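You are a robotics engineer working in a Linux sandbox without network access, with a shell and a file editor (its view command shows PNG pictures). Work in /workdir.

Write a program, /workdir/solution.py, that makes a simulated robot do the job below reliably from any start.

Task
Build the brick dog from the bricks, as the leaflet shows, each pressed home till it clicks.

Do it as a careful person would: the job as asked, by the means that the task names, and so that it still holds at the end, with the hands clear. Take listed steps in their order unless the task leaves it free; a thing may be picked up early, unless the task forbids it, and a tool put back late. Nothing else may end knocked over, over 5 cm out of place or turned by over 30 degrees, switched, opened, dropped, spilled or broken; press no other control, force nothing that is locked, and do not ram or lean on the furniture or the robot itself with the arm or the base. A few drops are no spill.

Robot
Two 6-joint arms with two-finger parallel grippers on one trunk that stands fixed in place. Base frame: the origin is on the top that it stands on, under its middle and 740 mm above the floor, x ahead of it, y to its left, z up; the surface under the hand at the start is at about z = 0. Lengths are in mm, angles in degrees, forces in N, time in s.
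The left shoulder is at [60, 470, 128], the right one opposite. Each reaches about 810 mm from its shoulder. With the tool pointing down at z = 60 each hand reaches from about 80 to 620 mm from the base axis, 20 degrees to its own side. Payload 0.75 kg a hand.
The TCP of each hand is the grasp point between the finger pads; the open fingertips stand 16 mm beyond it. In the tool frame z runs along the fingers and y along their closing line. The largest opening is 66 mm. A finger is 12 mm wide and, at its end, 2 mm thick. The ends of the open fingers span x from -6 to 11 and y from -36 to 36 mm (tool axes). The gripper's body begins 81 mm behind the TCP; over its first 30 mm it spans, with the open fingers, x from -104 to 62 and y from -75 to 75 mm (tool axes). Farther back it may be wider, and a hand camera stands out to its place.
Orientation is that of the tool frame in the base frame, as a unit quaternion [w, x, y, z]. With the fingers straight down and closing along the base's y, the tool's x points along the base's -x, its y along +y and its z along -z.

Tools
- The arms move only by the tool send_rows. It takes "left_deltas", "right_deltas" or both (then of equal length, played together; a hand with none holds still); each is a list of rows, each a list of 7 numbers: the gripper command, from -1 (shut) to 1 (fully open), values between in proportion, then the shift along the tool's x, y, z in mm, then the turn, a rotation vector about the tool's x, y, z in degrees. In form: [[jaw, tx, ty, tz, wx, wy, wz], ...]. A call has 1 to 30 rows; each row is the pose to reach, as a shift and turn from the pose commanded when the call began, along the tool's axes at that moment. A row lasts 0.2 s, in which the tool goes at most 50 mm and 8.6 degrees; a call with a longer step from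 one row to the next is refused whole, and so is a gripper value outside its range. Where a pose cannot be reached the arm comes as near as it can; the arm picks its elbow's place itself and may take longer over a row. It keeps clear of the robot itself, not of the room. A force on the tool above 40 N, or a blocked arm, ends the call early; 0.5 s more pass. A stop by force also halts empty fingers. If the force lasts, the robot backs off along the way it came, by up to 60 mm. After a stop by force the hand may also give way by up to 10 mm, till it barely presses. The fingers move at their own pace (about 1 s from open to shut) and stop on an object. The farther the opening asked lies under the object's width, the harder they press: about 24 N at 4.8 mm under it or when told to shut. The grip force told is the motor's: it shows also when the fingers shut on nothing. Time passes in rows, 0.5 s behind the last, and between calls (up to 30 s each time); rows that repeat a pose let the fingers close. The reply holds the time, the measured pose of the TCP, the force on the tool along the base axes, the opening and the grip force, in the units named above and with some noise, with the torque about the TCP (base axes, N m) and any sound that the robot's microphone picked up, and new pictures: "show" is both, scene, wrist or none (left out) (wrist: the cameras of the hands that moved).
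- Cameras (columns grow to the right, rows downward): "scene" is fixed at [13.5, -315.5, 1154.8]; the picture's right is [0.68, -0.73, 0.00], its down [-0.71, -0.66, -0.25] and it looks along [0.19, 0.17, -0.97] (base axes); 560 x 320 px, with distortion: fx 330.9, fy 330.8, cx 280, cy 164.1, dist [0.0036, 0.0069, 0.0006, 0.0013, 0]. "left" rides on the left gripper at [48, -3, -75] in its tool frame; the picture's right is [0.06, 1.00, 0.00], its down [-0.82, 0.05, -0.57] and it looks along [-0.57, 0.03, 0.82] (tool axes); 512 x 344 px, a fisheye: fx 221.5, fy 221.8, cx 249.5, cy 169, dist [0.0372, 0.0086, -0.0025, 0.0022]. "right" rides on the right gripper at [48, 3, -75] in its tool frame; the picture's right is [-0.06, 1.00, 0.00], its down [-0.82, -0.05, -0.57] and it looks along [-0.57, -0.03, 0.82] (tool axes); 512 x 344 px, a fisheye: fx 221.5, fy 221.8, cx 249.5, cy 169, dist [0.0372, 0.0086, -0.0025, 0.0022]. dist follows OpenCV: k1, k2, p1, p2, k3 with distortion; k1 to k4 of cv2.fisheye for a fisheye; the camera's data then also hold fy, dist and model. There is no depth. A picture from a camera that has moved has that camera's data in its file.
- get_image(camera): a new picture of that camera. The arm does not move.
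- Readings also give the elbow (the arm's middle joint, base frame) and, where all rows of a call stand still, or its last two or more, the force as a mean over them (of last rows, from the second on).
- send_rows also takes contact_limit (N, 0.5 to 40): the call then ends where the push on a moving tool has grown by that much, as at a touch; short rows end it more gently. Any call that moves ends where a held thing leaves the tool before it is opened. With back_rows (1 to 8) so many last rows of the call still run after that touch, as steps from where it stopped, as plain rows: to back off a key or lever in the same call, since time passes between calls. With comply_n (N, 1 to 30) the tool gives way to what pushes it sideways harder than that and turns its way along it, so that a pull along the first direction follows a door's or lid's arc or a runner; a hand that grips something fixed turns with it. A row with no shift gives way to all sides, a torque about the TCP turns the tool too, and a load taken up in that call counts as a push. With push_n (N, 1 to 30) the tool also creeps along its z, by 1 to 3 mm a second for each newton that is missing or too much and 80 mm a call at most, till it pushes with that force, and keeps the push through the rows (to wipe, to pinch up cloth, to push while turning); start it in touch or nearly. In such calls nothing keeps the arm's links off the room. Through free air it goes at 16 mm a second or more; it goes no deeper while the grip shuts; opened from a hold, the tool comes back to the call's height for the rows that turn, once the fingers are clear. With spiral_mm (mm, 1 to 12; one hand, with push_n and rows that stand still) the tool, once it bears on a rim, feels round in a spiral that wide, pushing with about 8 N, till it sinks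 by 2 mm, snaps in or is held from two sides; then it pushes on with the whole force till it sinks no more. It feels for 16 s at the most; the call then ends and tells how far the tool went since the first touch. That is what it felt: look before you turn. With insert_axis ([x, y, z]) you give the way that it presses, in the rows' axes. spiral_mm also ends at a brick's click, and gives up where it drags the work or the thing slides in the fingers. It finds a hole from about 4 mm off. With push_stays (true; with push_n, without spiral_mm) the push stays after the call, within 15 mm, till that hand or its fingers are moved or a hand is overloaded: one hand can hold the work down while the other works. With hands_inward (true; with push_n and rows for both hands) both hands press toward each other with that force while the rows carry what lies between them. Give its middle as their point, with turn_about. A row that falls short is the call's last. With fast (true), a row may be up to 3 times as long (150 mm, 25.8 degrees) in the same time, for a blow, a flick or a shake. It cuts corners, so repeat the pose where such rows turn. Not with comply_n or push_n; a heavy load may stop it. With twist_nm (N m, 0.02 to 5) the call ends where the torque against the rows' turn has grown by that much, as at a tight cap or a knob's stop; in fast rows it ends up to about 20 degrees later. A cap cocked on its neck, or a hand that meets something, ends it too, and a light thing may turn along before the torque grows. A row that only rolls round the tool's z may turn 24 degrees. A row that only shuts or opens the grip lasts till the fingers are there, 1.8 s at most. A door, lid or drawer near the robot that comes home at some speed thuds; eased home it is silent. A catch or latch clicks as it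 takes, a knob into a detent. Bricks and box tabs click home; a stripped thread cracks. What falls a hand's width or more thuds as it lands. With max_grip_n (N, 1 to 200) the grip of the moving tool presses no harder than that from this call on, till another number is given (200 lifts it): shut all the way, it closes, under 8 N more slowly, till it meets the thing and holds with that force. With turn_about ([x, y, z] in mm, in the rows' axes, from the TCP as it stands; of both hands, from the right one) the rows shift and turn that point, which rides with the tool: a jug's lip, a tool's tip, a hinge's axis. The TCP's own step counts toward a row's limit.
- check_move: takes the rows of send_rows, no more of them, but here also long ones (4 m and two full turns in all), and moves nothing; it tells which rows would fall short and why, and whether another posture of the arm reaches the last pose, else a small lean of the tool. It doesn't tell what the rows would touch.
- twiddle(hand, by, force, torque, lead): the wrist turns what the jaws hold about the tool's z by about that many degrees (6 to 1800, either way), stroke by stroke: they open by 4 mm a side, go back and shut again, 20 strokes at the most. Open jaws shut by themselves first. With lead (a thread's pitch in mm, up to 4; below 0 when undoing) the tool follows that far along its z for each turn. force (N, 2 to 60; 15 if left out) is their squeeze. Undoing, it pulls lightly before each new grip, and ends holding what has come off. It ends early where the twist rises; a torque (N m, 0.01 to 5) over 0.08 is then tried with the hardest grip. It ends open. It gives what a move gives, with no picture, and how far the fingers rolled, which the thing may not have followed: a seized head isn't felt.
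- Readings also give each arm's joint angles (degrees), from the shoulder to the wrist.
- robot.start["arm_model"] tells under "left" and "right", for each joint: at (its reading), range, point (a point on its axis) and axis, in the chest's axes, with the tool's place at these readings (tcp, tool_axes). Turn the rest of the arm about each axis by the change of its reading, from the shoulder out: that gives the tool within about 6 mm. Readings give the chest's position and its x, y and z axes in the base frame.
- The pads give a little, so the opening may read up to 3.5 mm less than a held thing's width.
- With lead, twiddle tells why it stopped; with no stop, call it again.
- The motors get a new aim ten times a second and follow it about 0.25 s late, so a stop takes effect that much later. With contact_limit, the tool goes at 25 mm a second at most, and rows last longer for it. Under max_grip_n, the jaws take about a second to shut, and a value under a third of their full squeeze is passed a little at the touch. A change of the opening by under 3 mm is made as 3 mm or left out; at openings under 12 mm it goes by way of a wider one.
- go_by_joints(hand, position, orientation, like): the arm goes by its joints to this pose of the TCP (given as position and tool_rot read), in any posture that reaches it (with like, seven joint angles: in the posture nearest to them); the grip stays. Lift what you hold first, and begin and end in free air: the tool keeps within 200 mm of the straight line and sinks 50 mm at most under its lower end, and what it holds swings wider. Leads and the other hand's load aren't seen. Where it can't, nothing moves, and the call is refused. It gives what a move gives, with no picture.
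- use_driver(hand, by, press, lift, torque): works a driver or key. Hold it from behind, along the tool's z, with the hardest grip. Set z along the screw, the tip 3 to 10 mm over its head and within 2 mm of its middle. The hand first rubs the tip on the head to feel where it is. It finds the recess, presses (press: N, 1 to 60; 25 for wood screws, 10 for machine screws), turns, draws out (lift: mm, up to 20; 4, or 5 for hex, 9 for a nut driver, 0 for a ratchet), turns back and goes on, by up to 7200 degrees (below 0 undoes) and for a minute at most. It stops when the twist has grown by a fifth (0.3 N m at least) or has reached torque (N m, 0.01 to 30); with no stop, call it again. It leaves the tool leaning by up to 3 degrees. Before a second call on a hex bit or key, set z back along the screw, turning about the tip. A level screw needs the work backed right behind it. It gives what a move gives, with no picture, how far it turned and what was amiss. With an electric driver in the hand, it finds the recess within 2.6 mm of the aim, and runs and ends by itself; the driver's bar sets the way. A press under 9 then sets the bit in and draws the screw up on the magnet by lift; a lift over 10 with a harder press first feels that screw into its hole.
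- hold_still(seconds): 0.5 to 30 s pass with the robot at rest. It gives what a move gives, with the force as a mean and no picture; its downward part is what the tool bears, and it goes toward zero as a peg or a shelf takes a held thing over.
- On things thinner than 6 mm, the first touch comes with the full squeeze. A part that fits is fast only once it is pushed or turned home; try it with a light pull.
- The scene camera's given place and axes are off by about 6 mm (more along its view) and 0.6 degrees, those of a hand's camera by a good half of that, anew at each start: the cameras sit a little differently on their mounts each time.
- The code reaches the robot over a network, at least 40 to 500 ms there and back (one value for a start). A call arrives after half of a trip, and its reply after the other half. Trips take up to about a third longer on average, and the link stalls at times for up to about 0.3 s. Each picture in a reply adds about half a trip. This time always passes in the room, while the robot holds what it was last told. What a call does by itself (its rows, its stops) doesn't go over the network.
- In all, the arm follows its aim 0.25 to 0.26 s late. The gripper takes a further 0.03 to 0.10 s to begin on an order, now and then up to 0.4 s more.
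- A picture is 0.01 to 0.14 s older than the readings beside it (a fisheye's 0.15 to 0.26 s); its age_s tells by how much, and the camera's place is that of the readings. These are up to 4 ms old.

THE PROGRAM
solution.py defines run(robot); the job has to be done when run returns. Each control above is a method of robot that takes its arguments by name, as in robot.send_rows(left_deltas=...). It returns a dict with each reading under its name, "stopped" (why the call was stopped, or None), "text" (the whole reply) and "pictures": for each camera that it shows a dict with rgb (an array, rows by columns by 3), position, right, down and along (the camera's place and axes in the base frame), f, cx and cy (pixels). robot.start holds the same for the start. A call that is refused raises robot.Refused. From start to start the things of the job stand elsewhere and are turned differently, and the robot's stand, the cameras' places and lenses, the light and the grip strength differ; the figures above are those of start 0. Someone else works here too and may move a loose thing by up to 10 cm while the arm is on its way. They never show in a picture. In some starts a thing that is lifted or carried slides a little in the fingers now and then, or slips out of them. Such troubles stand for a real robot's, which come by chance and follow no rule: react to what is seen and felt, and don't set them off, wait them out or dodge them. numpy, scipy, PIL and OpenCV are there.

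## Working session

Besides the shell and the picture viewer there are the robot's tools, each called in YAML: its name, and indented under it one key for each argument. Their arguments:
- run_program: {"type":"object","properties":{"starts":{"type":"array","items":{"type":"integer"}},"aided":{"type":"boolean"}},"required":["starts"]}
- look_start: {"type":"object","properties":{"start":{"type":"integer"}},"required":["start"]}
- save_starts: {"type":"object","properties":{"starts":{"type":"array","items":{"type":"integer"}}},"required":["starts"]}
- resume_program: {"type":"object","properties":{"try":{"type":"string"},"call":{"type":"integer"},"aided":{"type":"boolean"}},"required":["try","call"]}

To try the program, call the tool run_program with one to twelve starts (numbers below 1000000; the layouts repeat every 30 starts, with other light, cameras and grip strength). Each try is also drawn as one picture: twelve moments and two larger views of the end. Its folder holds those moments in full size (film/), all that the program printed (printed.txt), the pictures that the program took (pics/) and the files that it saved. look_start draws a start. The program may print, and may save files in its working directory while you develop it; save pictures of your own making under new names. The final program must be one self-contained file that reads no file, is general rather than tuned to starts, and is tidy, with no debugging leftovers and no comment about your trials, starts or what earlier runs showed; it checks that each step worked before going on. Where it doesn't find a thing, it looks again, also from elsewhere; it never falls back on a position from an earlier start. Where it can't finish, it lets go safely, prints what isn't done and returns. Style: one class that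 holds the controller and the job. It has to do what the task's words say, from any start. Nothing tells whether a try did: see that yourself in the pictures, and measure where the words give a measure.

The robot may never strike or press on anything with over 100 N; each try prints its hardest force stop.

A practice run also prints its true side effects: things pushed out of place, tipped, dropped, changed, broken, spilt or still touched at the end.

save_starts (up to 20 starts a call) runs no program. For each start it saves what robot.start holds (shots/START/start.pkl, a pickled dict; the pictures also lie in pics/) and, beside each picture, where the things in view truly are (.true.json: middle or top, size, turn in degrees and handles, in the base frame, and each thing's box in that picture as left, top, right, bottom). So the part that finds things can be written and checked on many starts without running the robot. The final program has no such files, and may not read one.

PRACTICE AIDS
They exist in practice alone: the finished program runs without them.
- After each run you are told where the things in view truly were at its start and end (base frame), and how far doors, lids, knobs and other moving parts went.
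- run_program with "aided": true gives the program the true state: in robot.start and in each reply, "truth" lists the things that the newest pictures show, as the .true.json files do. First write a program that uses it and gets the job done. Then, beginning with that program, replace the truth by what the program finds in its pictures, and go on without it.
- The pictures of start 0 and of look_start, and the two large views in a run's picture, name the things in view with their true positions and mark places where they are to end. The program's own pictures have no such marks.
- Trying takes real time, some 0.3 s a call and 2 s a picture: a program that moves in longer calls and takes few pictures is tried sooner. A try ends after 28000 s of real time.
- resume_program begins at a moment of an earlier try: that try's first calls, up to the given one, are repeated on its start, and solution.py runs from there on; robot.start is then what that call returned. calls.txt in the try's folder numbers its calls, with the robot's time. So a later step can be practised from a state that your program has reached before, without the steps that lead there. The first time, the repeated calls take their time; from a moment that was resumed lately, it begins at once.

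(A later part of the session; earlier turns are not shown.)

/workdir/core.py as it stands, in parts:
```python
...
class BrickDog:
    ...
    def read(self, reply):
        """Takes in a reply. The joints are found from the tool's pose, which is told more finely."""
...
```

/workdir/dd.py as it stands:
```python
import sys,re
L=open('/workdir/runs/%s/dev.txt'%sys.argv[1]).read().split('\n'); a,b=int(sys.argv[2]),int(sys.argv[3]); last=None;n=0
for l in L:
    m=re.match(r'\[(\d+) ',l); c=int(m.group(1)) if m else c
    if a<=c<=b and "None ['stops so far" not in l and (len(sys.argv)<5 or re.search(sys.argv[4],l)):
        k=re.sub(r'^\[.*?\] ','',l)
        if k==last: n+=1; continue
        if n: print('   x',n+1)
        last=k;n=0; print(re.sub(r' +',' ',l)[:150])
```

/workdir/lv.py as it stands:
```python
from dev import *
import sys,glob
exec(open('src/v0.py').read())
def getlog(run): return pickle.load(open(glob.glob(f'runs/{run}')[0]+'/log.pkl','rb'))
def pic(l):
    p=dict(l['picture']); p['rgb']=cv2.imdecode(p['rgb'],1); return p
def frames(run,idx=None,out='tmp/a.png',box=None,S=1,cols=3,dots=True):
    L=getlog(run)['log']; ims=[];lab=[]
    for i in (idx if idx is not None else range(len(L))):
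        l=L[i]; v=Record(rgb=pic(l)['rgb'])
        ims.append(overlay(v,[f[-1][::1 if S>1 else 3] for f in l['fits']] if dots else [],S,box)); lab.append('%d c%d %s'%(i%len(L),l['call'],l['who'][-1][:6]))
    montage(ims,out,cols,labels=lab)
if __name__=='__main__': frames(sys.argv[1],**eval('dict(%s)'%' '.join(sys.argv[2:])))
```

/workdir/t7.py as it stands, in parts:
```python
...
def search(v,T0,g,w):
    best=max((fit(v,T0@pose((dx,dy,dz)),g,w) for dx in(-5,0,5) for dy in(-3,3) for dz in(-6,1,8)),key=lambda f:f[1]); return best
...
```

```bash
cd /workdir; for s in 140 136 122 125 114 126 127; do echo "== $s"; python dd.py 054_start$s 0 9999 "seat only|TOP|press|THRESHOLD|DONE|SETB" | cut -c1-210 | tail -n 26; done
```

```text
== 140
[390 889] press 4/0.0 6/0.3 -4/0.4
[398 906] seat only
[401 909] press 3/0.1 5/0.3 -1/0.4
[408 923] seat only
[411 927] press 4/-0.0 4/0.9 -2/0.9
[418 941] seat only
[421 944] press 4/0.4 11/0.4 -0/0.4
[431 969] seat only
[434 972] press 2/2.6 6/2.8 2/2.8
[440 985] seat only
[443 988] press 1/2.3 5/2.5 0/2.5
[449 1000] seat only
[453 1005] press 1/1.3 4/1.4 8/2.1 -2/2.2
[456 1010] seat only
[459 1014] press 3/2.3 7/3.4 -1/3.4
[463 1022] TOP PRESS 4 standing [ 0.5 -0.27 0.78 -0.13 -0.87 -0.04]
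[470 1039] DONE 4 black slope pushes 1 pops 0 asks 0
[470 1039] THRESHOLD 3
[471 1041] TOP PRESS 3 standing [ 0.13 0.83 -0.67 1.16 -0.09 0.29]
[479 1055] press 14/0.2 16/0.3 pop -1/0.1
[481 1059] TOP PRESS 4 standing [-0.14 -0.15 1.12 -1.53 1.21 -0.04]
[487 1075] DONE 4 black slope pushes 2 pops 1 asks 0
[487 1075] THRESHOLD 4
[488 1077] TOP PRESS 4 standing [-0.22 -0.37 0.44 -1.46 1.34 -0.2 ]
[504 1101] press 18/0.1 20/0.2 24/0.3 24/0.3 31/0.3 32/0.3 35/0.3 37/0.4 2/0.1 -6/0.0
[505 1103] DONE 4 black slope pushes 0 pops 0 asks 0
== 136
[734 1478] press 2/-0.1 4/1.0 7/1.1 -1/1.1
[741 1492] seat only
[745 1496] press 2/0.1 2/1.3 6/1.6 -0/1.8
[752 1511] seat only
[754 1513] press 4/0.3 -2/0.4
[761 1527] seat only
[764 1530] press 1/1.5 5/2.2 -2/2.3
[769 1538] seat only
[771 1540] press 5/0.2 -1/0.3
[776 1548] seat only
[779 1551] press 2/0.8 4/2.1 -1/2.1
[785 1563] seat only
[790 1567] press 2/-0.0 2/1.0 4/1.0 9/1.5 -2/1.8
[793 1572] seat only
[795 1574] press 4/1.8 -4/2.0
[799 1582] TOP PRESS 4 standing [ 0.08 -0.03 1.48 -1.14 1.02 0.53]
[804 1593] DONE 4 black slope pushes 1 pops 0 asks 5
[804 1593] THRESHOLD 3
[805 1595] TOP PRESS 3 standing [-0.02 0.15 -0.25 0.23 0.49 -0.13]
[826 1628] press 18/0.0 20/0.0 24/0.0 23/0.0 29/0.0 28/-0.0 29/-0.0 31/-0.0 37/-0.0 38/0.0 0/0.0 -4/-0.3
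[830 1634] TOP PRESS 4 standing [-0.16 0.18 0.35 -0.82 0.6 1.21]
[839 1655] DONE 4 black slope pushes 2 pops 2 asks 5
[839 1655] THRESHOLD 4
[840 1657] TOP PRESS 4 standing [ 0.45 -0.57 -2.51 -0.41 -0.54 0.64]
[854 1680] press 21/0.0 22/0.1 26/0.1 34/0.2 35/0.3 38/0.2 -1/0.2
[855 1682] DONE 4 black slope pushes 0 pops 0 asks 5
== 122
[919 1792] press 6/0.0 -1/-0.0
[921 1794] SETBACK the black slope does not find its studs
[943 1848] seat only
[945 1850] press 4/0.1 -3/0.1
[953 1868] seat only
[957 1871] press 1/1.6 3/1.7 5/2.5 -3/2.6
[964 1886] seat only
[968 1890] press 4/0.2 4/1.5 4/2.1 -4/2.1
[974 1901] seat only
[978 1905] press 2/1.0 4/1.4 8/1.6 -3/1.8
[981 1910] seat only
[984 1913] press 2/2.6 6/3.5 -3/3.6
[988 1922] TOP PRESS 4 standing [-0.03 0.58 0.57 -0.6 0.04 -0.32]
[997 1942] press 9/0.4 click -1/0.4
[998 1944] DONE 4 black slope pushes 1 pops 0 asks 3
[998 1944] THRESHOLD 3
[999 1946] TOP PRESS 3 standing [ 0.23 -0.72 -1.89 -0.59 -0.18 0.35]
[1010 1966] press 10/0.0 14/0.3 17/0.4 pop -1/0.2
[1012 1971] TOP PRESS 4 standing [ 0.25 0.66 -1.59 0.38 -0.42 -0.33]
[1022 1996] DONE 4 black slope pushes 2 pops 1 asks 3
[1022 1996] THRESHOLD 4
[1023 1998] TOP PRESS 4 standing [-0.01 0.56 -1.92 0.24 0.81 -0.3 ]
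[1038 2026] press 10/-0.0 10/0.1 12/0.1 14/0.1 17/0.3 21/0.3 pop -2/0.3
[1040 2030] TOP PRESS 2 standing [ 0.05 -0.02 1.02 -0.33 0.62 -0.02]
[1050 2048] press 6/0.2 12/0.5 17/0.7 23/0.7 click -4/0.6
[1051 2050] DONE 4 black slope pushes 1 pops 1 asks 3
== 125
[263 527] press 11/0.3 20/0.3 23/0.2 30/0.2 36/0.3 39/0.3 0/0.4
[267 533] TOP PRESS 3 standing [ 0.34 -0.82 -2.11 -0.86 0.5 0.39]
[291 565] press 11/0.1 13/0.4 19/0.4 23/0.4 22/0.4 26/0.4 31/0.4 31/0.3 29/0.3 32/0.3 35/0.3 34/0.4 32/0.3 37/0.2 37/0.3 -0/0.5 -2/-0.4
[292 567] DONE 3 black slope pushes 6 pops 1 asks 11
[340 692] seat only
[342 694] press 6/0.7 -3/0.8
[350 712] seat only
[353 716] press 1/1.1 6/1.8 -2/1.8
[358 724] seat only
[361 727] press 2/1.4 6/1.9 -2/2.1
[371 750] seat only
[375 754] press 1/-0.0 4/0.5 7/0.8 -3/0.9
[395 804] seat only
[398 807] press 4/1.3 6/2.6 -2/2.7
[401 812] seat only
[402 813] press 1/0.1
[406 821] TOP PRESS 4 standing [ 0.37 0.5 -0.34 0.42 0.57 -0.37]
[414 841] DONE 4 black slope pushes 1 pops 0 asks 11
[414 841] THRESHOLD 3
[415 843] TOP PRESS 3 standing [ 0.2 -0.76 -1.45 -0.55 -0.19 0.26]
[424 862] press 12/0.0 pop -1/0.1
[425 864] DONE 4 black slope pushes 1 pops 1 asks 11
[425 864] THRESHOLD 4
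[426 866] TOP PRESS 4 standing [ 0.43 0.46 -1.06 0.29 -0.78 -0.18]
[441 886] press 13/-0.0 18/0.0 16/0.0 21/0.0 21/0.0 30/0.0 30/0.0 35/0.0 2/0.1 pop -4/-1.0
[442 888] DONE 4 black slope pushes 0 pops 1 asks 11
== 114
[202 428] press 1/0.4
[207 436] seat only
[210 439] press 2/1.1 5/1.3 1/1.4
[213 444] seat only
[216 448] press 3/1.0 8/2.3 1/2.5
[222 462] TOP PRESS 4 standing [ 0.63 -0.77 -0.79 -0.49 -0.55 1.21]
[231 481] press 20/0.2 3/0.2
[233 485] TOP PRESS 4 standing [ 1.18 -0.61 -2.61 -0.61 -0.41 1.24]
[243 502] press 15/0.2 15/0.2 21/0.2 1/0.2
[245 506] TOP PRESS 3 standing [ 0.42 0.36 -0.55 0.45 -1.21 -0.3 ]
[256 526] press 9/0.1 16/0.1 13/0.1 16/0.3 click -2/0.3
[257 528] DONE 4 black slope pushes 3 pops 2 asks 16
[257 528] THRESHOLD 3
[258 529] TOP PRESS 3 standing [ 0.38 0.44 -1.57 0.44 0.54 -0.58]
[269 545] press 17/-0.0 17/0.0 24/-0.1 28/-0.1 28/-0.1 pop 1/-0.1
[271 549] TOP PRESS 2 standing [-1.7 0.12 2.18 -0.18 2.36 -0. ]
[278 568] DONE 4 black slope pushes 4 pops 3 asks 16
[278 568] THRESHOLD 4
[279 570] TOP PRESS 4 standing [ 0.51 -0.76 -1.72 -0.52 -0.85 0.36]
[289 589] press 14/0.2 14/0.2 pop -0/0.1
[291 593] TOP PRESS 2 standing [-2.52 0.09 2.9 -1.05 3.5 -0.28]
[304 613] press 7/0.4 13/0.7 17/0.7 21/0.7 26/0.8 37/0.8 2/0.9 -4/0.4
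[308 619] TOP PRESS 4 standing [ 0.96 -0.72 -2.67 -0.43 -0.26 0.67]
[316 632] press 13/0.0 19/0.0 4/-0.0
[318 636] TOP PRESS 3 standing [ 0.34 0.34 -0.4 0.61 -0.81 -0.57]
[329 665] DONE 4 black slope pushes 3 pops 1 asks 16
== 126
[529 1079] seat only
[533 1082] press 4/0.3 1/2.6 6/2.7 2/2.9
[541 1098] seat only
[544 1100] press 3/1.6 5/2.8 2/2.9
[552 1113] SETBACK the black slope does not find its studs
[575 1169] seat only
[576 1170] press 2/0.1
[582 1180] seat only
[585 1182] press 4/0.5 4/2.0 1/2.9
[594 1200] seat only
[597 1203] press 3/-0.0 5/0.3 -2/1.4
[600 1208] seat only
[603 1211] press 2/2.3 6/2.8 -1/2.9
[607 1220] TOP PRESS 4 standing [-0.05 0.59 0.37 -0.29 0.64 0.54]
[615 1236] press 8/0.4 click 2/0.5
[616 1238] DONE 4 black slope pushes 1 pops 0 asks 0
[616 1238] THRESHOLD 3
[617 1240] TOP PRESS 3 standing [ 0.12 -0.49 -1.11 -0.35 0.35 0.27]
[634 1262] press 13/0.1 14/0.2 20/0.2 23/0.0 28/0.0 30/0.0 33/-0.0 33/-0.0 37/-0.0 38/-0.0 0/0.2
[635 1263] DONE 4 black slope pushes 1 pops 0 asks 0
[635 1263] THRESHOLD 4
[638 1267] TOP PRESS 4 standing [-0.07 0.5 -0.63 0.28 0.55 0.25]
[656 1302] press 6/0.1 6/0.2 9/0.2 12/0.2 12/0.2 18/0.3 20/0.3 pop 2/0.4
[658 1306] TOP PRESS 2 standing [-0.09 -0.06 -0.21 -0.48 -0.09 -0.08]
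[666 1320] press 14/0.1 click 1/0.2
[667 1322] DONE 4 black slope pushes 1 pops 1 asks 0
== 127
[145 332] press 4/0.1 3/1.9 8/1.9 -1/2.0
[164 377] seat only
[167 381] press 3/2.9 6/3.3 -2/3.4
[185 421] seat only
[187 423] press 4/0.2 -2/0.2
[197 447] seat only
[200 450] press 3/0.6 6/0.9 -2/1.0
[203 456] seat only
[206 460] press 1/3.5 6/3.6 -4/3.6
[210 468] TOP PRESS 3 standing [-0.05 -0.04 1.97 0.6 1.13 0.01]
[216 481] DONE 3 black slope pushes 1 pops 0 asks 7
[231 518] seat only
[234 521] press 3/1.5 3/3.1 click -3/3.1
[236 525] DONE 4 black slope pushes 0 pops 0 asks 7
[236 525] THRESHOLD 3
[237 530] TOP PRESS 3 standing [ 0.23 -0.65 -1.59 -0.52 0.17 0.25]
[247 547] press 12/0.1 15/0.1 15/0.1 pop -2/0.2
[249 551] TOP PRESS 2 standing [-0.05 0.33 0.67 1.2 0.68 0.02]
[260 567] press 10/0.2 13/0.1 19/0.1 27/0.1 32/0.1 34/0.1 click -2/0.2
[261 569] DONE 4 black slope pushes 1 pops 1 asks 7
[261 569] THRESHOLD 4
[262 571] TOP PRESS 4 standing [ 0.42 0.56 -1.58 0.11 -0.83 -0.18]
[275 590] press 13/0.0 14/0.0 21/0.0 23/0.2 25/0.2 27/0.2 31/0.4 pop 0/0.5
[277 594] TOP PRESS 2 standing [-0.05 0.18 0.63 0.06 0.8 0.02]
[285 610] press 8/0.1 14/0.2 click -2/0.1
[286 612] DONE 4 black slope pushes 1 pops 1 asks 7
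```

```bash
cd /workdir; cat src/dev_tail.py | cut -c1-260; cat dd.py
```

```text
import pickle, time, traceback, base64, zlib
np.set_printoptions(suppress=True, precision=2, linewidth=160)
def brief(r):
    return [l[:230] for l in r['text'].split('\n') if not l.startswith(('left_','right_','chest','t:','truth','right joints','left joints','stops so far'))]
OUT=open('dev.txt','w'); RESUME=None
class Counting:
    def __init__(self,robot): self.r=robot; self.n=0; self.asks=0; self.start=robot.start; self.Refused=robot.Refused
    def __getattr__(self,name):
        def f(**k):
            self.n+=1; self.asks+=name=='check_move'
            return getattr(self.r,name)(**k)
        return f
class Dev(BrickDog):
    def __init__(self, robot):
        self.log=[]; self.hov=[]; self.landings=[]; self.t=0; self.forces=[]; self.snaps={}; robot=Counting(robot); self.robot=robot
        if RESUME:
            robot.n,d=pickle.loads(zlib.decompress(base64.b64decode(RESUME))); self.__dict__.update(d); self.pictures={}; self.reply={}; self.pushes=d.get('pushes',0); self.unheard=d.get('unheard',[])
        else: super().__init__(robot)
    @property
    def calls(self): return self.robot.n
    def say(self,*a): print('[%d %.0f]'%(self.calls,self.t),*a,file=OUT,flush=True)
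    def read(self, reply):
        super().read(reply); self.t=reply['t']; self.reply=reply
        b=brief(reply)
        if self.calls>0 and (b and (b!=['heard: click'] or not any(f.name=='press' for f in traceback.extract_stack()[-7:])) or reply['stopped']): self.say('  reply',b,*([(a.hand,self.tool(a)[:3,3],self.tool(a)[:3,2],self.tool(a)[:3,0]) for a in self.arms if n
    def listen(self,reply):
        if 'left_position' not in reply and 'heard' in reply.get('text',''): self.say('  SIDE reply',reply['text'][-200:])
        return super().listen(reply)
    def advance(self):
        self.snaps[self.calls]=zlib.compress(pickle.dumps((self.calls,{k:v for k,v in self.__dict__.items() if k not in('robot','log','hov','landings','snaps','pictures','reply')})))
        super().advance()
    def choose_direction(self):
        if not RESUME: super().choose_direction()
    def is_done(self,number):
        r=super().is_done(number)
        if r: self.say('DONE',number,self.steps[number].kind,'pushes',self.pushes,'pops',self.pops,'asks',self.robot.asks)
        return r
    def look(self, arm):
        if arm.hand not in self.pictures:
            self.pictures[arm.hand]=self.listen(self.robot.get_image(camera=arm.hand))['pictures'][arm.hand]
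        p=dict(self.pictures[arm.hand]); v=super().look(arm)
        p['rgb']=cv2.imencode('.png',p['rgb'])[1]
        self.log.append(dict(picture=p,camera=v.camera.copy(),hand=arm.hand,q=arm.q.copy(),tool=self.tool(arm),mount=arm.mount,width=arm.width,t=self.t,call=self.calls,fits=[],
                             held=arm.held and arm.held.kind,grip=getattr(arm,'grip',None),who=[f.name for f in traceback.extract_stack()[-5:-1]],foot=self.foot(),
                             fallen=self.fallen and self.fallen.kind,dog=self.dog and (self.place_of(self.dog),len(self.dog.parts)),truth=self.reply.get('truth')))
        return v
    def measure(self, arm, view, thing, T, slack=None):
        f=super().measure(arm, view, thing, T, slack)
        self.log[-1]['fits'].append((thing.kind,f.match,f.count,f.T,f.uv.astype(np.float32))); return f
    def update(self, arm, view, thing, fit):
        before=self.state[thing.slots].copy(); ok=super().update(arm, view, thing, fit)
        self.log[-1]['camera']=view.camera.copy()
        if not ok: self.say('  rejected',thing.kind,round(fit.match,2),fit.count,to_twist(inverse(self.place_of(thing))@view.camera@fit.T))
        elif thing is self.dog and np.abs(before-self.state[thing.slots]).max()>5: self.say('  dog moved',before,self.state[thing.slots])
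        return ok
    def has_strayed(self,arm,q):
        g=pose_gap(forward(arm.chain,q)[0],arm.reading); r=super().has_strayed(arm,q)
        if np.linalg.norm(g[:3])>12 or np.linalg.norm(g[3:])>2: self.say('  STRAY',r,g,traceback.extract_stack()[-3].name)
        return r
    def report(self,trouble): self.say('SETBACK',trouble)
    def check_grip(self,arm,view):
        g=arm.grip; f=super().check_grip(arm,view); d=to_twist(arm.grip@inverse(g)); d[:3]=arm.grip[:3,3]-g[:3,3]
        self.log[-1]['fits'].append(('held',f.match,f.count,f.T,f.uv.astype(np.float32)))
        if np.abs(d).max()>1.2 or f.match<.45: self.say('  grip %.2f %d'%(f.match,f.count),d)
        return f
    def take_stock(self,arm,site,looseness=1.0):
        l=super().take_stock(arm,site,looseness)
        if not self.dog_seen: self.say('  UNSEEN dog',[(f[0],round(f[1],2),f[2]) for f in self.log[-1]['fits']])
        if self.landings and self.landings[-1]['call']==self.calls: self.landings[-1].update(shift=self.dog.seen[:2,:2]@l.shift,above=l.above,aside=l.aside,after=self.dog.seen)
        if l.above<9: self.say('  lying aside %.2f above %.2f'%(l.aside,l.above),to_twist(l.gap),'F',arm.push,'n',getattr(self,'tries',0),'m %.2f %.2f'%(self.log[-1]['fits'][0][1],self.log[-1]['fits'][-1][1]))
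        return l
    def press(self,arm,*a):
        self.forces=[]; z=self.tool(arm)[2,3]; c=self.joints; r=super().press(arm,*a)
        self.say('  press',' '.join('%.0f/%.1f%s'%(f,z-h,s) for f,h,s in self.forces)); return r
    def play(self,arm,path,show=False):
        r=super().play(arm,path,show); self.hov.append((arm.q.copy(),arm.command.copy(),arm.push)); self.forces=self.forces[-40:]+[(arm.push,float(self.tool(arm)[2,3]),''.join(re.findall('heard:(.*)',self.reply['text'])))]; return r
    def hover(self,arm,*a):
        c=self.calls; h=super().hover(arm,*a); self.tries=self.calls-c; self.hh=h; self.c2=self.calls; return h
    def touch_down(self,arm,target,away=np.zeros(2)):
        if not hasattr(arm,'trim'): arm.trim=np.zeros(6)
        self.hov=[]; super().touch_down(arm,target,away); self.drops=self.calls-self.c2
        g=self.joints_for(arm,target,arm.q); J=forward(arm.chain,g)[1]
        self.landings.append(dict(call=self.calls+1,hand=arm.hand,goal=g,J=J,qs=self.hov[:],target=target,tool=self.tool(arm),held=bool(arm.held),seen=self.dog.seen,away=bool(away.any()),n=self.tries,hh=self.hh,drops=self.drops,trim=arm.trim.copy(),end=J[:3]@(
    def plan_pick(self,things,step=None):
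        p=super().plan_pick(things,step); T=self.pose_of(p.thing)@p.way.tool
        self.say('plan',p.thing.kind,self.state[p.thing.slots],p.arm.hand,'cost %.1f/%.1f'%(p.cost,p.way.cost),p.way.key,'ASKEW %s'%self.pose_of(p.thing)[2] if p.thing.askew else ''); return p
    def put_down(self,arm,step):
        r=best_release(arm.held.kind,arm.grip,arm.held.width); self.say('put down',arm.held.kind,'' if r.lie is UPRIGHT else ('FLIP',r.lie[2],round(r.cost,1)))
        super().put_down(arm,step); self.say('  at',self.tool(arm)[:3,3])
    def look_at(self,centre,heights,twist=0,arms=None): self.say('look at',centre[:2],round(heights[0])); return super().look_at(centre,heights,twist,arms)
    def survey(self):
        super().survey(); self.say('SURVEYED known',sum(t.known for t in self.loose),'unknown',sum(not t.known for t in self.loose),'foot',np.round(self.foot() or 0))
    def standing(self,arm,step):
        l=super().standing(arm,step); self.say('TOP PRESS',step.number,'standing',l and to_twist(l.gap)); return l
    def spot_fallen(self,view,near,radius):
        G=super().spot_fallen(view,near,radius); g=max(G,key=lambda g:g.score,default=None)
        if g: self.log[-1]['fits'].append(('FALLEN',g.fit.match,g.fit.count,g.fit.T,g.fit.uv.astype(np.float32)))
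        self.say('  fallen?',len(G),*((middle_of(g),g.place[2],round(g.fit.match,2),round(g.score,1)) if g else ())); return G
    def confirm(self,guess):
        g=super().confirm(guess); self.say('CONFIRM',middle_of(guess),middle_of(g),g.place[2],g.leans,'%.1f %.2f'%(g.worth,g.match),'' if g.worth>4 and g.match>.44 else 'NO'); return g
    def is_gone(self,view,thing):
        g=super().is_gone(view,thing)
        if g and thing.known: self.say('  gone',thing.kind,self.state[thing.slots],thing.noticed)
        return g
    def settle(self,arm,target,tolerance,tries=4):
        c=self.calls; r=super().settle(arm,target,tolerance,tries)
        if abs(r)>1.6 or arm.push>15: self.say('  settle %.1f'%r,self.calls-c,pose_gap(target,self.tool(arm)),self.reply[arm.hand+'_wrist_force'],self.reply[arm.hand+'_torque'],arm.lead)
        return r
    def set_jaw(self,arm,width):
        super().set_jaw(arm,width)
        if width>0 and abs(arm.width-min(width,OPENING))>1: self.say('  JAW',round(width,1),arm.width)
    def inventory(self):
        return [(t.kind,t.known,self.state[t.slots].round(1).tolist(),round(t.detail,2),{k:round(v,2) for k,v in t.votes.items()}) for t in self.loose]
    def save(self):
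        pickle.dump(dict(log=self.log,landings=self.landings,loose=self.inventory(),dog=self.dog and self.state[self.dog.slots]),open('log.pkl','wb'))
        pickle.dump(self.snaps,open('snaps.pkl','wb'))

def run(robot):
    J=Dev(robot); t0=time.process_time()
    try: J.work()
    except Exception: J.say(traceback.format_exc())
    finally: J.save()
    print('parts',J.dog and len(J.dog.parts)-1,'joints',J.joints,'clicks',J.clicks,'unheard',J.unheard,'t',J.t,'cpu %.0f'%(time.process_time()-t0))
import sys,re
L=open('/workdir/runs/%s/dev.txt'%sys.argv[1]).read().split('\n'); a,b=int(sys.argv[2]),int(sys.argv[3]); last=None;n=0
for l in L:
    m=re.match(r'\[(\d+) ',l); c=int(m.group(1)) if m else c
    if a<=c<=b and "None ['stops so far" not in l and (len(sys.argv)<5 or re.search(sys.argv[4],l)):
        k=re.sub(r'^\[.*?\] ','',l)
        if k==last: n+=1; continue
        if n: print('   x',n+1)
        last=k;n=0; print(re.sub(r' +',' ',l)[:150])
```

```bash
cd /workdir; python dd.py 054_start125 120 295 "seat only|TOP|press|THRESHOLD|DONE|SETB|reply|lying" | cut -c1-210 | tail -n 70
```

```text
[120 273] lying aside 0.95 above 4.19 [0.88 0.19 4.19 0.09 0.25 0.26] F -1.8 n 4 m 0.56 0.55
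[124 281] lying aside 0.46 above 5.29 [ 0.4 0.17 5.29 0.08 -0.21 -0.13] F 3.3 n 1 m 0.55 0.53
[128 285] press 6/2.2 9/2.6 11/5.2 click -2/5.2
[130 288] DONE 2 orange 2x2 pushes 0 pops 0 asks 11
[146 330] lying aside 1.23 above 4.83 [ 0.74 -0.96 4.84 -0.31 -0.13 0.09] F 3.4 n 2 m 0.64 0.60
[150 338] lying aside 1.23 above 4.23 [ 0.79 -0.91 4.21 -0.21 0.08 0.14] F 0.2 n 1 m 0.66 0.60
[150 338] seat only
[155 343] press -0/0.1 2/0.7 3/2.6 5/2.7 -2/2.8
[156 343] lying aside 0.86 above 1.85 [ 0.82 -0.18 1.76 0.27 0.66 0.1 ] F -2.2 n 1 m 0.65 0.61
[160 352] lying aside 0.65 above 5.17 [ 0.62 -0.16 5.19 -0.17 -0.14 0.09] F 0.5 n 1 m 0.65 0.60
[160 352] seat only
[165 357] press 1/-0.2 3/-0.1 1/1.7 7/2.4 2/2.5
[166 357] lying aside 1.24 above 2.77 [0.59 1.09 2.75 0.08 0.14 0. ] F 1.6 n 1 m 0.65 0.61
[173 373] lying aside 0.58 above 5.45 [ 0.57 -0.07 5.46 -0.06 -0.07 0.05] F 1.5 n 3 m 0.65 0.60
[173 373] seat only
[176 376] press 1/2.5 6/2.7 -0/2.7
[177 376] lying aside 0.93 above 3.01 [ 0.5 0.76 2.95 0.28 0.42 -0.1 ] F -0.5 n 3 m 0.65 0.60
[184 393] lying aside 1.13 above 3.27 [0.6 0.96 3.24 0.35 0.18 0.06] F -0.8 n 3 m 0.63 0.60
[184 393] seat only
[188 397] press 4/-0.0 3/2.0 6/2.7 -2/2.8
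[189 397] lying aside 0.91 above 0.66 [ 0.9 -0.13 0.59 0.55 0.54 0.02] F -2.2 n 3 m 0.63 0.62
[192 405] TOP PRESS 3 standing [ 0.16 -0.76 0.08 0.14 0.44 0.55]
[199 418] reply ['heard: click, pop']
[200 419] press 12/0.1 12/0.7 click, pop 1/0.8
[202 423] TOP PRESS 3 standing [ 0.42 -0.97 -2.49 -0.7 0.53 0.2 ]
[219 459] press 12/0.1 14/0.1 17/0.2 17/0.0 21/0.0 -2/0.1
[221 463] TOP PRESS 2 standing [ 0.09 0.16 1.05 1.45 0.83 -0.08]
[233 481] press 8/0.3 17/0.6 22/0.5 26/0.4 32/0.5 34/0.5 39/0.5 -2/0.6
[237 487] TOP PRESS 3 standing [ 0.39 -0.93 -2.2 -0.73 0.28 0.2 ]
[250 505] press 11/0.2 18/0.2 18/0.2 19/0.1 25/0.2 27/0.2 30/0.1 0/0.3
[252 509] TOP PRESS 2 standing [ 0.06 -0.09 1.18 0.9 0.9 0.15]
[263 527] press 11/0.3 20/0.3 23/0.2 30/0.2 36/0.3 39/0.3 0/0.4
[267 533] TOP PRESS 3 standing [ 0.34 -0.82 -2.11 -0.86 0.5 0.39]
[290 564] reply ['stopped in row 1 (right hand): the force on the tool passed its limit at 43 N (the readings are from after the stop); the commanded 
[291 565] press 11/0.1 13/0.4 19/0.4 23/0.4 22/0.4 26/0.4 31/0.4 31/0.3 29/0.3 32/0.3 35/0.3 34/0.4 32/0.3 37/0.2 37/0.3 -0/0.5 -2/-0.4
[292 567] DONE 3 black slope pushes 6 pops 1 asks 11
```

```bash
cd /workdir; cat src/p0.py; for s in 140 136 122 125 114 126 127; do echo "== $s"; python dd.py 054_start$s 0 9999 "heard" | cut -c1-100 | tail -n 26; done
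```

```text
# The leaflet

LEAFLET = (  # piece; its middle in studs from the plate's middle, toward the nose and to the side; its level in plates; its turn
    ('white 2x4', -4, 0, 1, 90), ('white 2x4', 2, 0, 1, 90), ('red round', 5, 0, 1, 0),
    ('orange 2x2', -4, 0, 4, 0), ('orange 2x2', 2, 0, 4, 0),
    ('white 2x8', -1, 0, 7, 0),
    ('orange 2x3', 1.5, 0, 10, 0), ('black 2x3', -1.5, 0, 10, 0), ('orange 2x2', -4, 0, 10, 0),
    ('blue plate', 1.5, 0, 13, 0), ('orange slope', -4, 0, 13, 0),
    ('white 2x4', 2, 0, 14, 0), ('white 1x2', -4.5, 0, 16, 0),
    ('orange 2x4', 1, 0, 17, 90), ('black round', 3, 0, 17, 0),
    ('orange 2x2', 1, 0, 20, 0),
    ('black slope', 1, -2, 20, -90), ('black slope', 1, 2, 20, 90),
)

def overlap(step, other):
    """How far the pieces of two steps overlap when seen from above; zero where they just touch."""
    span = sum(np.abs(s.site[:2, :2]) @ shape(s.kind).half for s in (step, other))
    return (span - np.abs(step.site - other.site)[:2, 3]).min()

def tops_of(steps):
    """The steps whose pieces have no other over them: the head first, then the latest."""
    tops = [step for k, step in enumerate(steps) if all(overlap(step, later) < 1 for later in steps[k + 1:])]
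    return sorted(tops[::-1], key=lambda step: not step.on_neck)

def leaflet_steps():
    """The steps, each with the direction that leads away from a piece already beside it, and with the height
    over its seat to which the piece must have sunk to be let go without a click."""
    steps = []
    for number, (kind, x, y, level, yaw) in enumerate(LEAFLET):
        step = Record(number=number, kind=kind, site=flat(x * PITCH, y * PITCH, level * PLATE, yaw), away=np.zeros(2),
                      on_neck=x == 1 and y == 0, overhangs=y != 0, relays=0, is_on=False)
        step.sunk = 1.0 if step.overhangs else 3.2 if len(shape(kind).studs) > 4 else 2.0
        for other in steps:
            offset = step.site[:3, 3] - other.site[:3, 3]
            if offset[2] == 0 and overlap(step, other) > -1:
                step.away = unit(offset[:2])
        steps.append(step)
    return steps

def lying_of(kind, site, gap):
    """How a piece lies that is off its site by gap: at worst aside, and on average shifted and above."""
    studs = shape(kind).studs * [1, 1, 0]
    moved = apply(gap, studs) - studs
    return Record(aside=np.linalg.norm(moved[:, :2], axis=1).max(), shift=site[:2, :2] @ moved[:, :2].mean(0),
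                  above=moved[:, 2].mean(), gap=gap)

def is_engaged(lying, doubt=0.0):
    """The deeper a piece has sunk, the surer it is that its studs are in."""
    return lying.aside < doubt + np.interp(lying.above, (2.3, 3.3, 4.0, 4.6, 5.2), (2.5, 1.0, 0.5, 0.4, 0))

def pushing_poses(step):
    """Poses with the fingertips on two rows of studs, and their opening. A hard push on an ear levers the head off,
    so there the second finger stands just over the far side of the head."""
    x, y, z = shape(step.kind).studs.mean(0) + UP * STUD_HEIGHT
    lean, inward, turned, opening = (2, PITCH, 90, 2 * PITCH - 2) if step.overhangs else (0, 0, 0, PITCH - 2)
    return [step.site @ pose((x, y, z), turn(y=lean)) @ down(-inward, 0, 0, turned + yaw) @ pose(rotation=turn(y=pitch)) @ pose(-TIP)
            for pitch in (0, 8, -8, 16, -16, 24, -24) for yaw in (0, 180)], opening
== 140
[165 392] reply ['heard: click']
   x 2
[478 1054] reply ['heard: pop']
[486 1073] reply ['heard: click']
== 136
[142 284] reply ['heard: click']
   x 3
[814 1617] reply ['heard: pop']
[835 1649] reply ['heard: click']
[837 1652] reply ['heard: pop']
[838 1654] reply ['heard: click']
== 122
[203 433] reply ['heard: click']
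[1009 1965] reply ['heard: pop']
[1019 1991] reply ['heard: click']
[1037 2025] reply ['heard: pop']
== 125
[199 418] reply ['heard: click, pop']
[411 835] reply ['heard: click']
   x 2
[423 861] reply ['heard: pop']
[430 875] reply ['heard: click']
[440 885] reply ['heard: pop', 'stopped in row 1 (right hand): the force on the tool passed its limi
== 114
[229 479] reply ['heard: click, pop']
[250 520] reply ['heard: click']
[251 521] reply ['heard: pop']
   x 2
[277 566] reply ['heard: click']
[288 588] reply ['heard: pop']
[327 661] reply ['heard: click']
== 126
[655 1301] reply ['heard: pop']
== 127
[215 479] reply ['heard: click']
[246 546] reply ['heard: pop']
```

```bash
cd /workdir; cat fr.py | head -40
```

```text
from lv import *
run=sys.argv[1]; calls=eval(sys.argv[2]); kw=eval('dict(%s)'%' '.join(sys.argv[3:]))
L=getlog(run)['log']; idx=[i for i,l in enumerate(L) if l['call'] in calls]
for i in idx: print(L[i]['call'],L[i]['who'][-2:],[(f[0],round(f[1],2),f[2]) for f in L[i]['fits']][:8])
frames(run,idx,**kw)
```

```bash
cd /workdir; cat > t59.py <<'E'
import glob,re,sys
for f in sorted(glob.glob('runs/*/dev.txt')):
    name=f.split('/')[1]
    if not re.search(sys.argv[1],name): continue
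    L=open(f).read().split('\n')
    k=next((i for i,l in enumerate(L) if re.search(r'DONE 15 ',l)),None)
    if k is None: continue
    out=[]
    for l in L[k+1:]:
        if 'TOP PRESS' in l: out.append('\n    '+re.sub(r' +',' ',l)[:80])
        elif ' press ' in l:
            p=l.split('press')[1].split(); fs=[float(x.split('/')[0]) for x in p if '/' in x]
            out.append('P%.0f%s'%(max(fs),''.join('+'+x for x in p if '/' not in x)))
        elif 'heard' in l: out.append('<'+re.findall(r"heard: ([a-z, ]*)",l)[0]+'>')
        elif 'DONE' in l: out.append('DONE'+l.split()[3])
    s=' '.join(out)
    if 'TOP' in s: print(name,s)
E
python t59.py '^0(4[0-9]|5[0-3])' | cut -c1-200 | head -150
```

```text
040_start13 P9+click DONE16 <thud> 
    [773 1754] TOP PRESS 17 standing None P7+click DONE17
040_start3 <thud> 
    [864 1668] TOP PRESS 16 standing None P12+click DONE16 P5 P13+click DONE17
040_start9 <thud> 
    [841 1939] TOP PRESS 16 standing None P12+click DONE16 P9+click DONE17
041_start60 P9+click DONE16 P11 <pop> P12+pop 
    [610 1277] TOP PRESS 15 standing [ 0.08 -0.26 0.13 -1.63 -0.48 -0.05] P20+click 
    [619 1292] TOP PRESS 17 standing [ 0.28 -0.2 -1.77 -0.13 2.71 0.35] P8+click DONE17
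041_start62 <click, pop> P16+click,+pop 
    [581 1226] TOP PRESS 15 standing [ 0.1 0.19 0.17 1.31 -0.96 -0.49] P21+click DONE16 P8+click <pop> 
    [623 1323] TOP PRESS 15 standing [-0.14 -0.09 0.6 -0.41 -0.69 -0.26] P32 
    [641 1352] TOP PRESS 17 standing [ 0.28 -0.35 -0.98 0.02 0.76 0.55] P25+click DONE17
041_start64 P18 
    [1137 1791] TOP PRESS 16 standing [ 0.4 0.21 -0.94 -0.06 -0.56 -0.45] <click> DONE16 DONE16 P7+click DONE17
041_start66 P7 
    [695 1803] TOP PRESS 16 standing [ 0.13 -0.03 0.16 -0.31 0.08 -0.53] <click> DONE16 DONE16 P12+click DONE17
041_start67 <click, pop> P24+click,+pop 
    [643 1625] TOP PRESS 15 standing [ 0. -0.45 1.55 -0.54 -1.38 -0.14] P10+click DONE16 <pop> P23+pop P26 P-1 P0 <thud>
041_start68 P30 
    [593 1462] TOP PRESS 16 standing [ 0.46 0.31 -0.05 -0.5 1.02 -0.85] P34 
    [614 1505] TOP PRESS 16 standing [ 0.35 0.63 -1.8 0.55 0.11 -0.22] <click> DONE16 DONE16 P12+click DONE17
041_start77 <pop, click> P25+pop,+click 
    [1060 2461] TOP PRESS 15 standing [-0.39 -0.44 1.51 2.3 -0.42 0.17] P14+click DONE16 P11+click DONE17
041_start79 <click, pop> P22+click,+pop 
    [618 1201] TOP PRESS 15 standing [ 0.73 -0.48 2.26 0.22 0.25 0.74] P19+click DONE16 P12+click DONE17
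041_start83 P8+click DONE16 P16 
    [679 1548] TOP PRESS 17 standing [ 0.23 -0.07 -1.45 -0.6 3.41 0.65] <click> DONE17 DONE17
042_start107 P14+click DONE16 <click, pop> P16+click,+pop 
    [858 1821] TOP PRESS 15 standing [-0.06 -0.17 0.34 -0.91 -0.47 -0.15] P14+click DONE17
042_start90 P8+click DONE16 <pop> P13+click+pop 
    [652 1390] TOP PRESS 15 standing [ 0.08 -0.22 0.01 -0.99 -0.52 -0.22] P8+click DONE17
042_start91 P20 P8+click DONE16 <click, pop> 
    [631 1467] TOP PRESS 15 standing [-0.37 -0.06 -0.64 0.02 0.38 -0.11] P24 
    [647 1492] TOP PRESS 17 standing [ 0.37 0.2 -1.26 -0.11 2.14 -0.23] <click> DONE17
042_start93 P12+click DONE16 <pop> P15+click+pop 
    [744 1474] TOP PRESS 15 standing [-0.23 -0.19 0.99 -1.16 -0.95 -0.1 ] P8+click DONE17
042_start96 P10+click DONE16 P15 
    [716 1668] TOP PRESS 17 standing [ 0.08 -0.02 -1.03 -0.78 2.23 1.29] <click> DONE17
042_start97 P9+click DONE16 P6 
    [698 1484] TOP PRESS 17 standing [ 0.18 -0.43 -1.04 0.17 1.99 0.31] <click> DONE17
042_start98 P8 
    [819 1862] TOP PRESS 16 standing [ 0.6 1.07 -2.17 0.32 -0.2 -1.1 ] P37 
    [837 1888] TOP PRESS 16 standing [ 0.49 1.16 -3.03 -0.16 -0.38 -0.78] P14+click DONE16 P10+click DONE17
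043_start102 P16+click DONE16 P18 <pop> P10+pop+click 
    [1143 2028] TOP PRESS 15 standing [-0.3 -0.04 1.72 -0.67 -1.21 0.26] P32 
    [1160 2053] TOP PRESS 17 standing [ 0.69 -0.27 -1.23 -0.65 -0.48 0.48] P38 
    [1174 2072] TOP PRESS 15 standing [-0.34 0.03 1.34 -0.74 -1.13 0.5 ] P35 
    [1192 2098] TOP PRESS 17 standing [ 0.66 -0.14 -1. -0.56 -0.3 0.69] P38 
    [1210 2126] TOP PRESS 15 standing [-0.29 0.3 1.13 -0.06 -1.28 0.76] P37 
    [1230 2158] TOP PRESS 17 standing [ 0.74 -0.17 -1.39 -0.4 -0.25 0.62] P36 DONE17
043_start106 P8 
    [537 1263] TOP PRESS 16 standing [ 0.27 -0.42 -2.26 0.18 -0.19 0.64] P9+click DONE16 P8 
    [699 1790] TOP PRESS 17 standing [ 0.02 0.37 -0.06 -0.02 1.44 0.27] P8+click DONE17
043_start109 P8 
    [556 1234] TOP PRESS 16 standing [ 0.55 -0.79 -1.71 -0.8 0.49 0.13] P8+click DONE16 P12+click DONE17
043_start110 P8 
    [579 1580] TOP PRESS 16 standing [ 0.26 0.29 -0.58 -0.11 -0.19 -0.47] <click> DONE16 P9 
    [612 1666] TOP PRESS 17 standing [ 0.3 -0.27 -1.48 -0.63 2.59 0.18] P10+click DONE17
043_start111 <click, pop> 
    [548 1312] TOP PRESS 15 standing [-0.32 0.22 1.01 1.15 -0.19 0.24] P32 
    [564 1338] TOP PRESS 16 standing [ 0.52 0.46 -1.81 0.48 2.17 -0.25] <click> DONE16 <pop> P26+click+pop <click> DONE17
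043_start112 <pop, click> P20+pop,+click 
    [617 1460] TOP PRESS 15 standing [-0.1 -1.85 2.94 1.83 -0.19 -0.22] P26+click DONE16 <pop> 
    [670 1611] TOP PRESS 15 standing [-0.04 0.15 0.93 0.48 0.03 -0.23] P33+click P10+click DONE17
046_start102 DONE16 DONE17 
    [1189 2117] TOP PRESS 16 standing [-0.09 -0.46 0.24 -1.2 0.7 0.08] <pop> <pop> 
    [1202 2149] TOP PRESS 14 standing [ 0.99 -0.91 -2.66 0.16 0.04 0.32] P36 
    [1222 2189] TOP PRESS 12 standing [ 0.33 -0.18 1.3 -0.44 0.22 -0.14] P36 
    [1238 2210] TOP PRESS 7 standing [-1.01 -0.31 -2.33 -0.2 0.31 -0.12] P40 
    [1255 2242] TOP PRESS 2 standing [ 0.18 -0.15 -0.92 -0.52 -0.01 0.22] P35 
    [1274 2277] TOP PRESS 15 standing [ 0.12 0.08 0.95 -0.34 -1.47 0.41] P6+click 
    [1281 2290] TOP PRESS 17 standing [ 0.5 -0.35 -1.24 -0.52 -0.47 0.43] P37 
    [1297 2315] TOP PRESS 16 standing None DONE0 DONE1 DONE2 DONE3 DONE4 DONE5 DONE6 DONE7 DONE8 DONE9 DONE10 DONE11 DONE12 DONE13 DONE14 DONE15 DONE16 P7+click DONE17
048_start114 <pop, click> P17+pop,+click 
    [623 1479] TOP PRESS 15 standing [ 0.23 -0.57 1.58 -0.37 -1.8 -0.08] P10+click DONE16 P14 P21 <pop> P19+click+pop 
    [696 1636] TOP PRESS 15 standing [-0.36 0.03 1.93 -1.35 -1.1 0.35] P7+click DONE17
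048_start115 P12+click DONE16 <pop> P19+click+pop 
    [512 1238] TOP PRESS 15 standing [ 0.15 0.21 0.3 0.55 -0.02 0.08] P28 
    [530 1270] TOP PRESS 17 standing [ 0.7 0.92 -1.96 0.18 -1.6 0.14] <click> DONE17
048_start116 P16 P11+click DONE16 <pop> P15+pop 
    [609 1353] TOP PRESS 15 standing [ 0.07 -0.26 0.46 -1.29 -0.68 -0.19] <click> P39 
    [624 1376] TOP PRESS 17 standing [ 0.46 -0.16 -0.76 -1.33 1.92 0.01] <click> DONE17
048_start117 P15 P8+click DONE16 <pop, click> P13+pop,+click 
    [627 1495] TOP PRESS 15 standing [-0.38 0.06 0.63 -0.88 -0.14 -0.03] P16+click DONE17
048_start120 P16 P15+click DONE16 <click, pop> P18+click,+pop 
    [639 1438] TOP PRESS 15 standing [ 0.04 -0.37 -0.21 -1.6 -0.51 -0.2 ] P38+click DONE17
048_start123 P9+click DONE16 <pop> P9+click+pop 
    [683 1636] TOP PRESS 15 standing [-0.22 -0.01 1. -0.36 -0.62 -0.23] P33 
    [699 1666] TOP PRESS 17 standing [ 0.29 -0.24 -0.88 -1.03 1.18 0.68] P6+click DONE17
051_start122 <pop, click> P18+pop,+click 
    [587 1246] TOP PRESS 15 standing [-0.04 -0.61 1.13 1.38 -1.54 -0.25] P9+click DONE16 P15 P8+click DONE17
051_start124 P19+click DONE16 P17 P7 
    [1011 1643] TOP PRESS 17 standing [ 0.21 -0.35 -0.96 -0.25 0.68 0.73] P12+click DONE17
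051_start125 P14 P21+click DONE16 <click, pop> P21+click,+pop 
    [615 1390] TOP PRESS 15 standing [-0.52 -0.12 1.76 -1.57 -1.3 0.04] P10+click DONE17
051_start126 P11+click DONE16 P17 
    [580 1295] TOP PRESS 17 standing [ 0.22 -0.2 -1.32 -0.35 3.14 0.15] P12+click DONE17
051_start127 P7+click DONE16 P16 P8 
    [599 1351] TOP PRESS 17 standing [ 0.37 -0.46 -0.7 -0.72 0.78 0.46] P36 
    [619 1387] TOP PRESS 17 standing [ 0.13 -0.38 -0.82 0.16 0.6 0.18] <click> DONE17
051_start129 <pop, click> P20+pop,+click 
    [748 1482] TOP PRESS 15 standing [ 0.37 -0.36 -0.14 -0.34 -0.87 -0.13] <pop> P16+click 
    [759 1502] TOP PRESS 16 standing [ 0.42 0.63 -2.26 0.74 -0.3 -0.6 ] <click> DONE16 P14+click DONE17
051_start132 P8+click DONE16 P14 
    [852 1390] TOP PRESS 17 standing [ 0.53 -0.19 -1.49 -0.89 3.08 0.66] <click> P34+click DONE17
053_start136 P18+click DONE16 P11 
    [678 1452] TOP PRESS 17 standing [ 0.21 -0.2 -1.83 -0.76 -0.14 0.87] <click> DONE17
053_start140 P15 P8 
    [598 1394] TOP PRESS 16 standing [ 0.53 0.34 -1.02 -0.09 -0.22 -0.54] P40 
    [616 1426] TOP PRESS 16 standing [ 0.3 0.18 -0.62 -0.17 1.07 -0.52] P33 
    [634 1459] TOP PRESS 16 standing [ 0.45 0.32 -1.06 -0.06 0.38 -0.49] P34 DONE16 P20+click <pop> 
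    [681 1551] TOP PRESS 15 standing [-1. -0.29 0.76 -1.26 1.26 -0.32] P31+click DONE17
```

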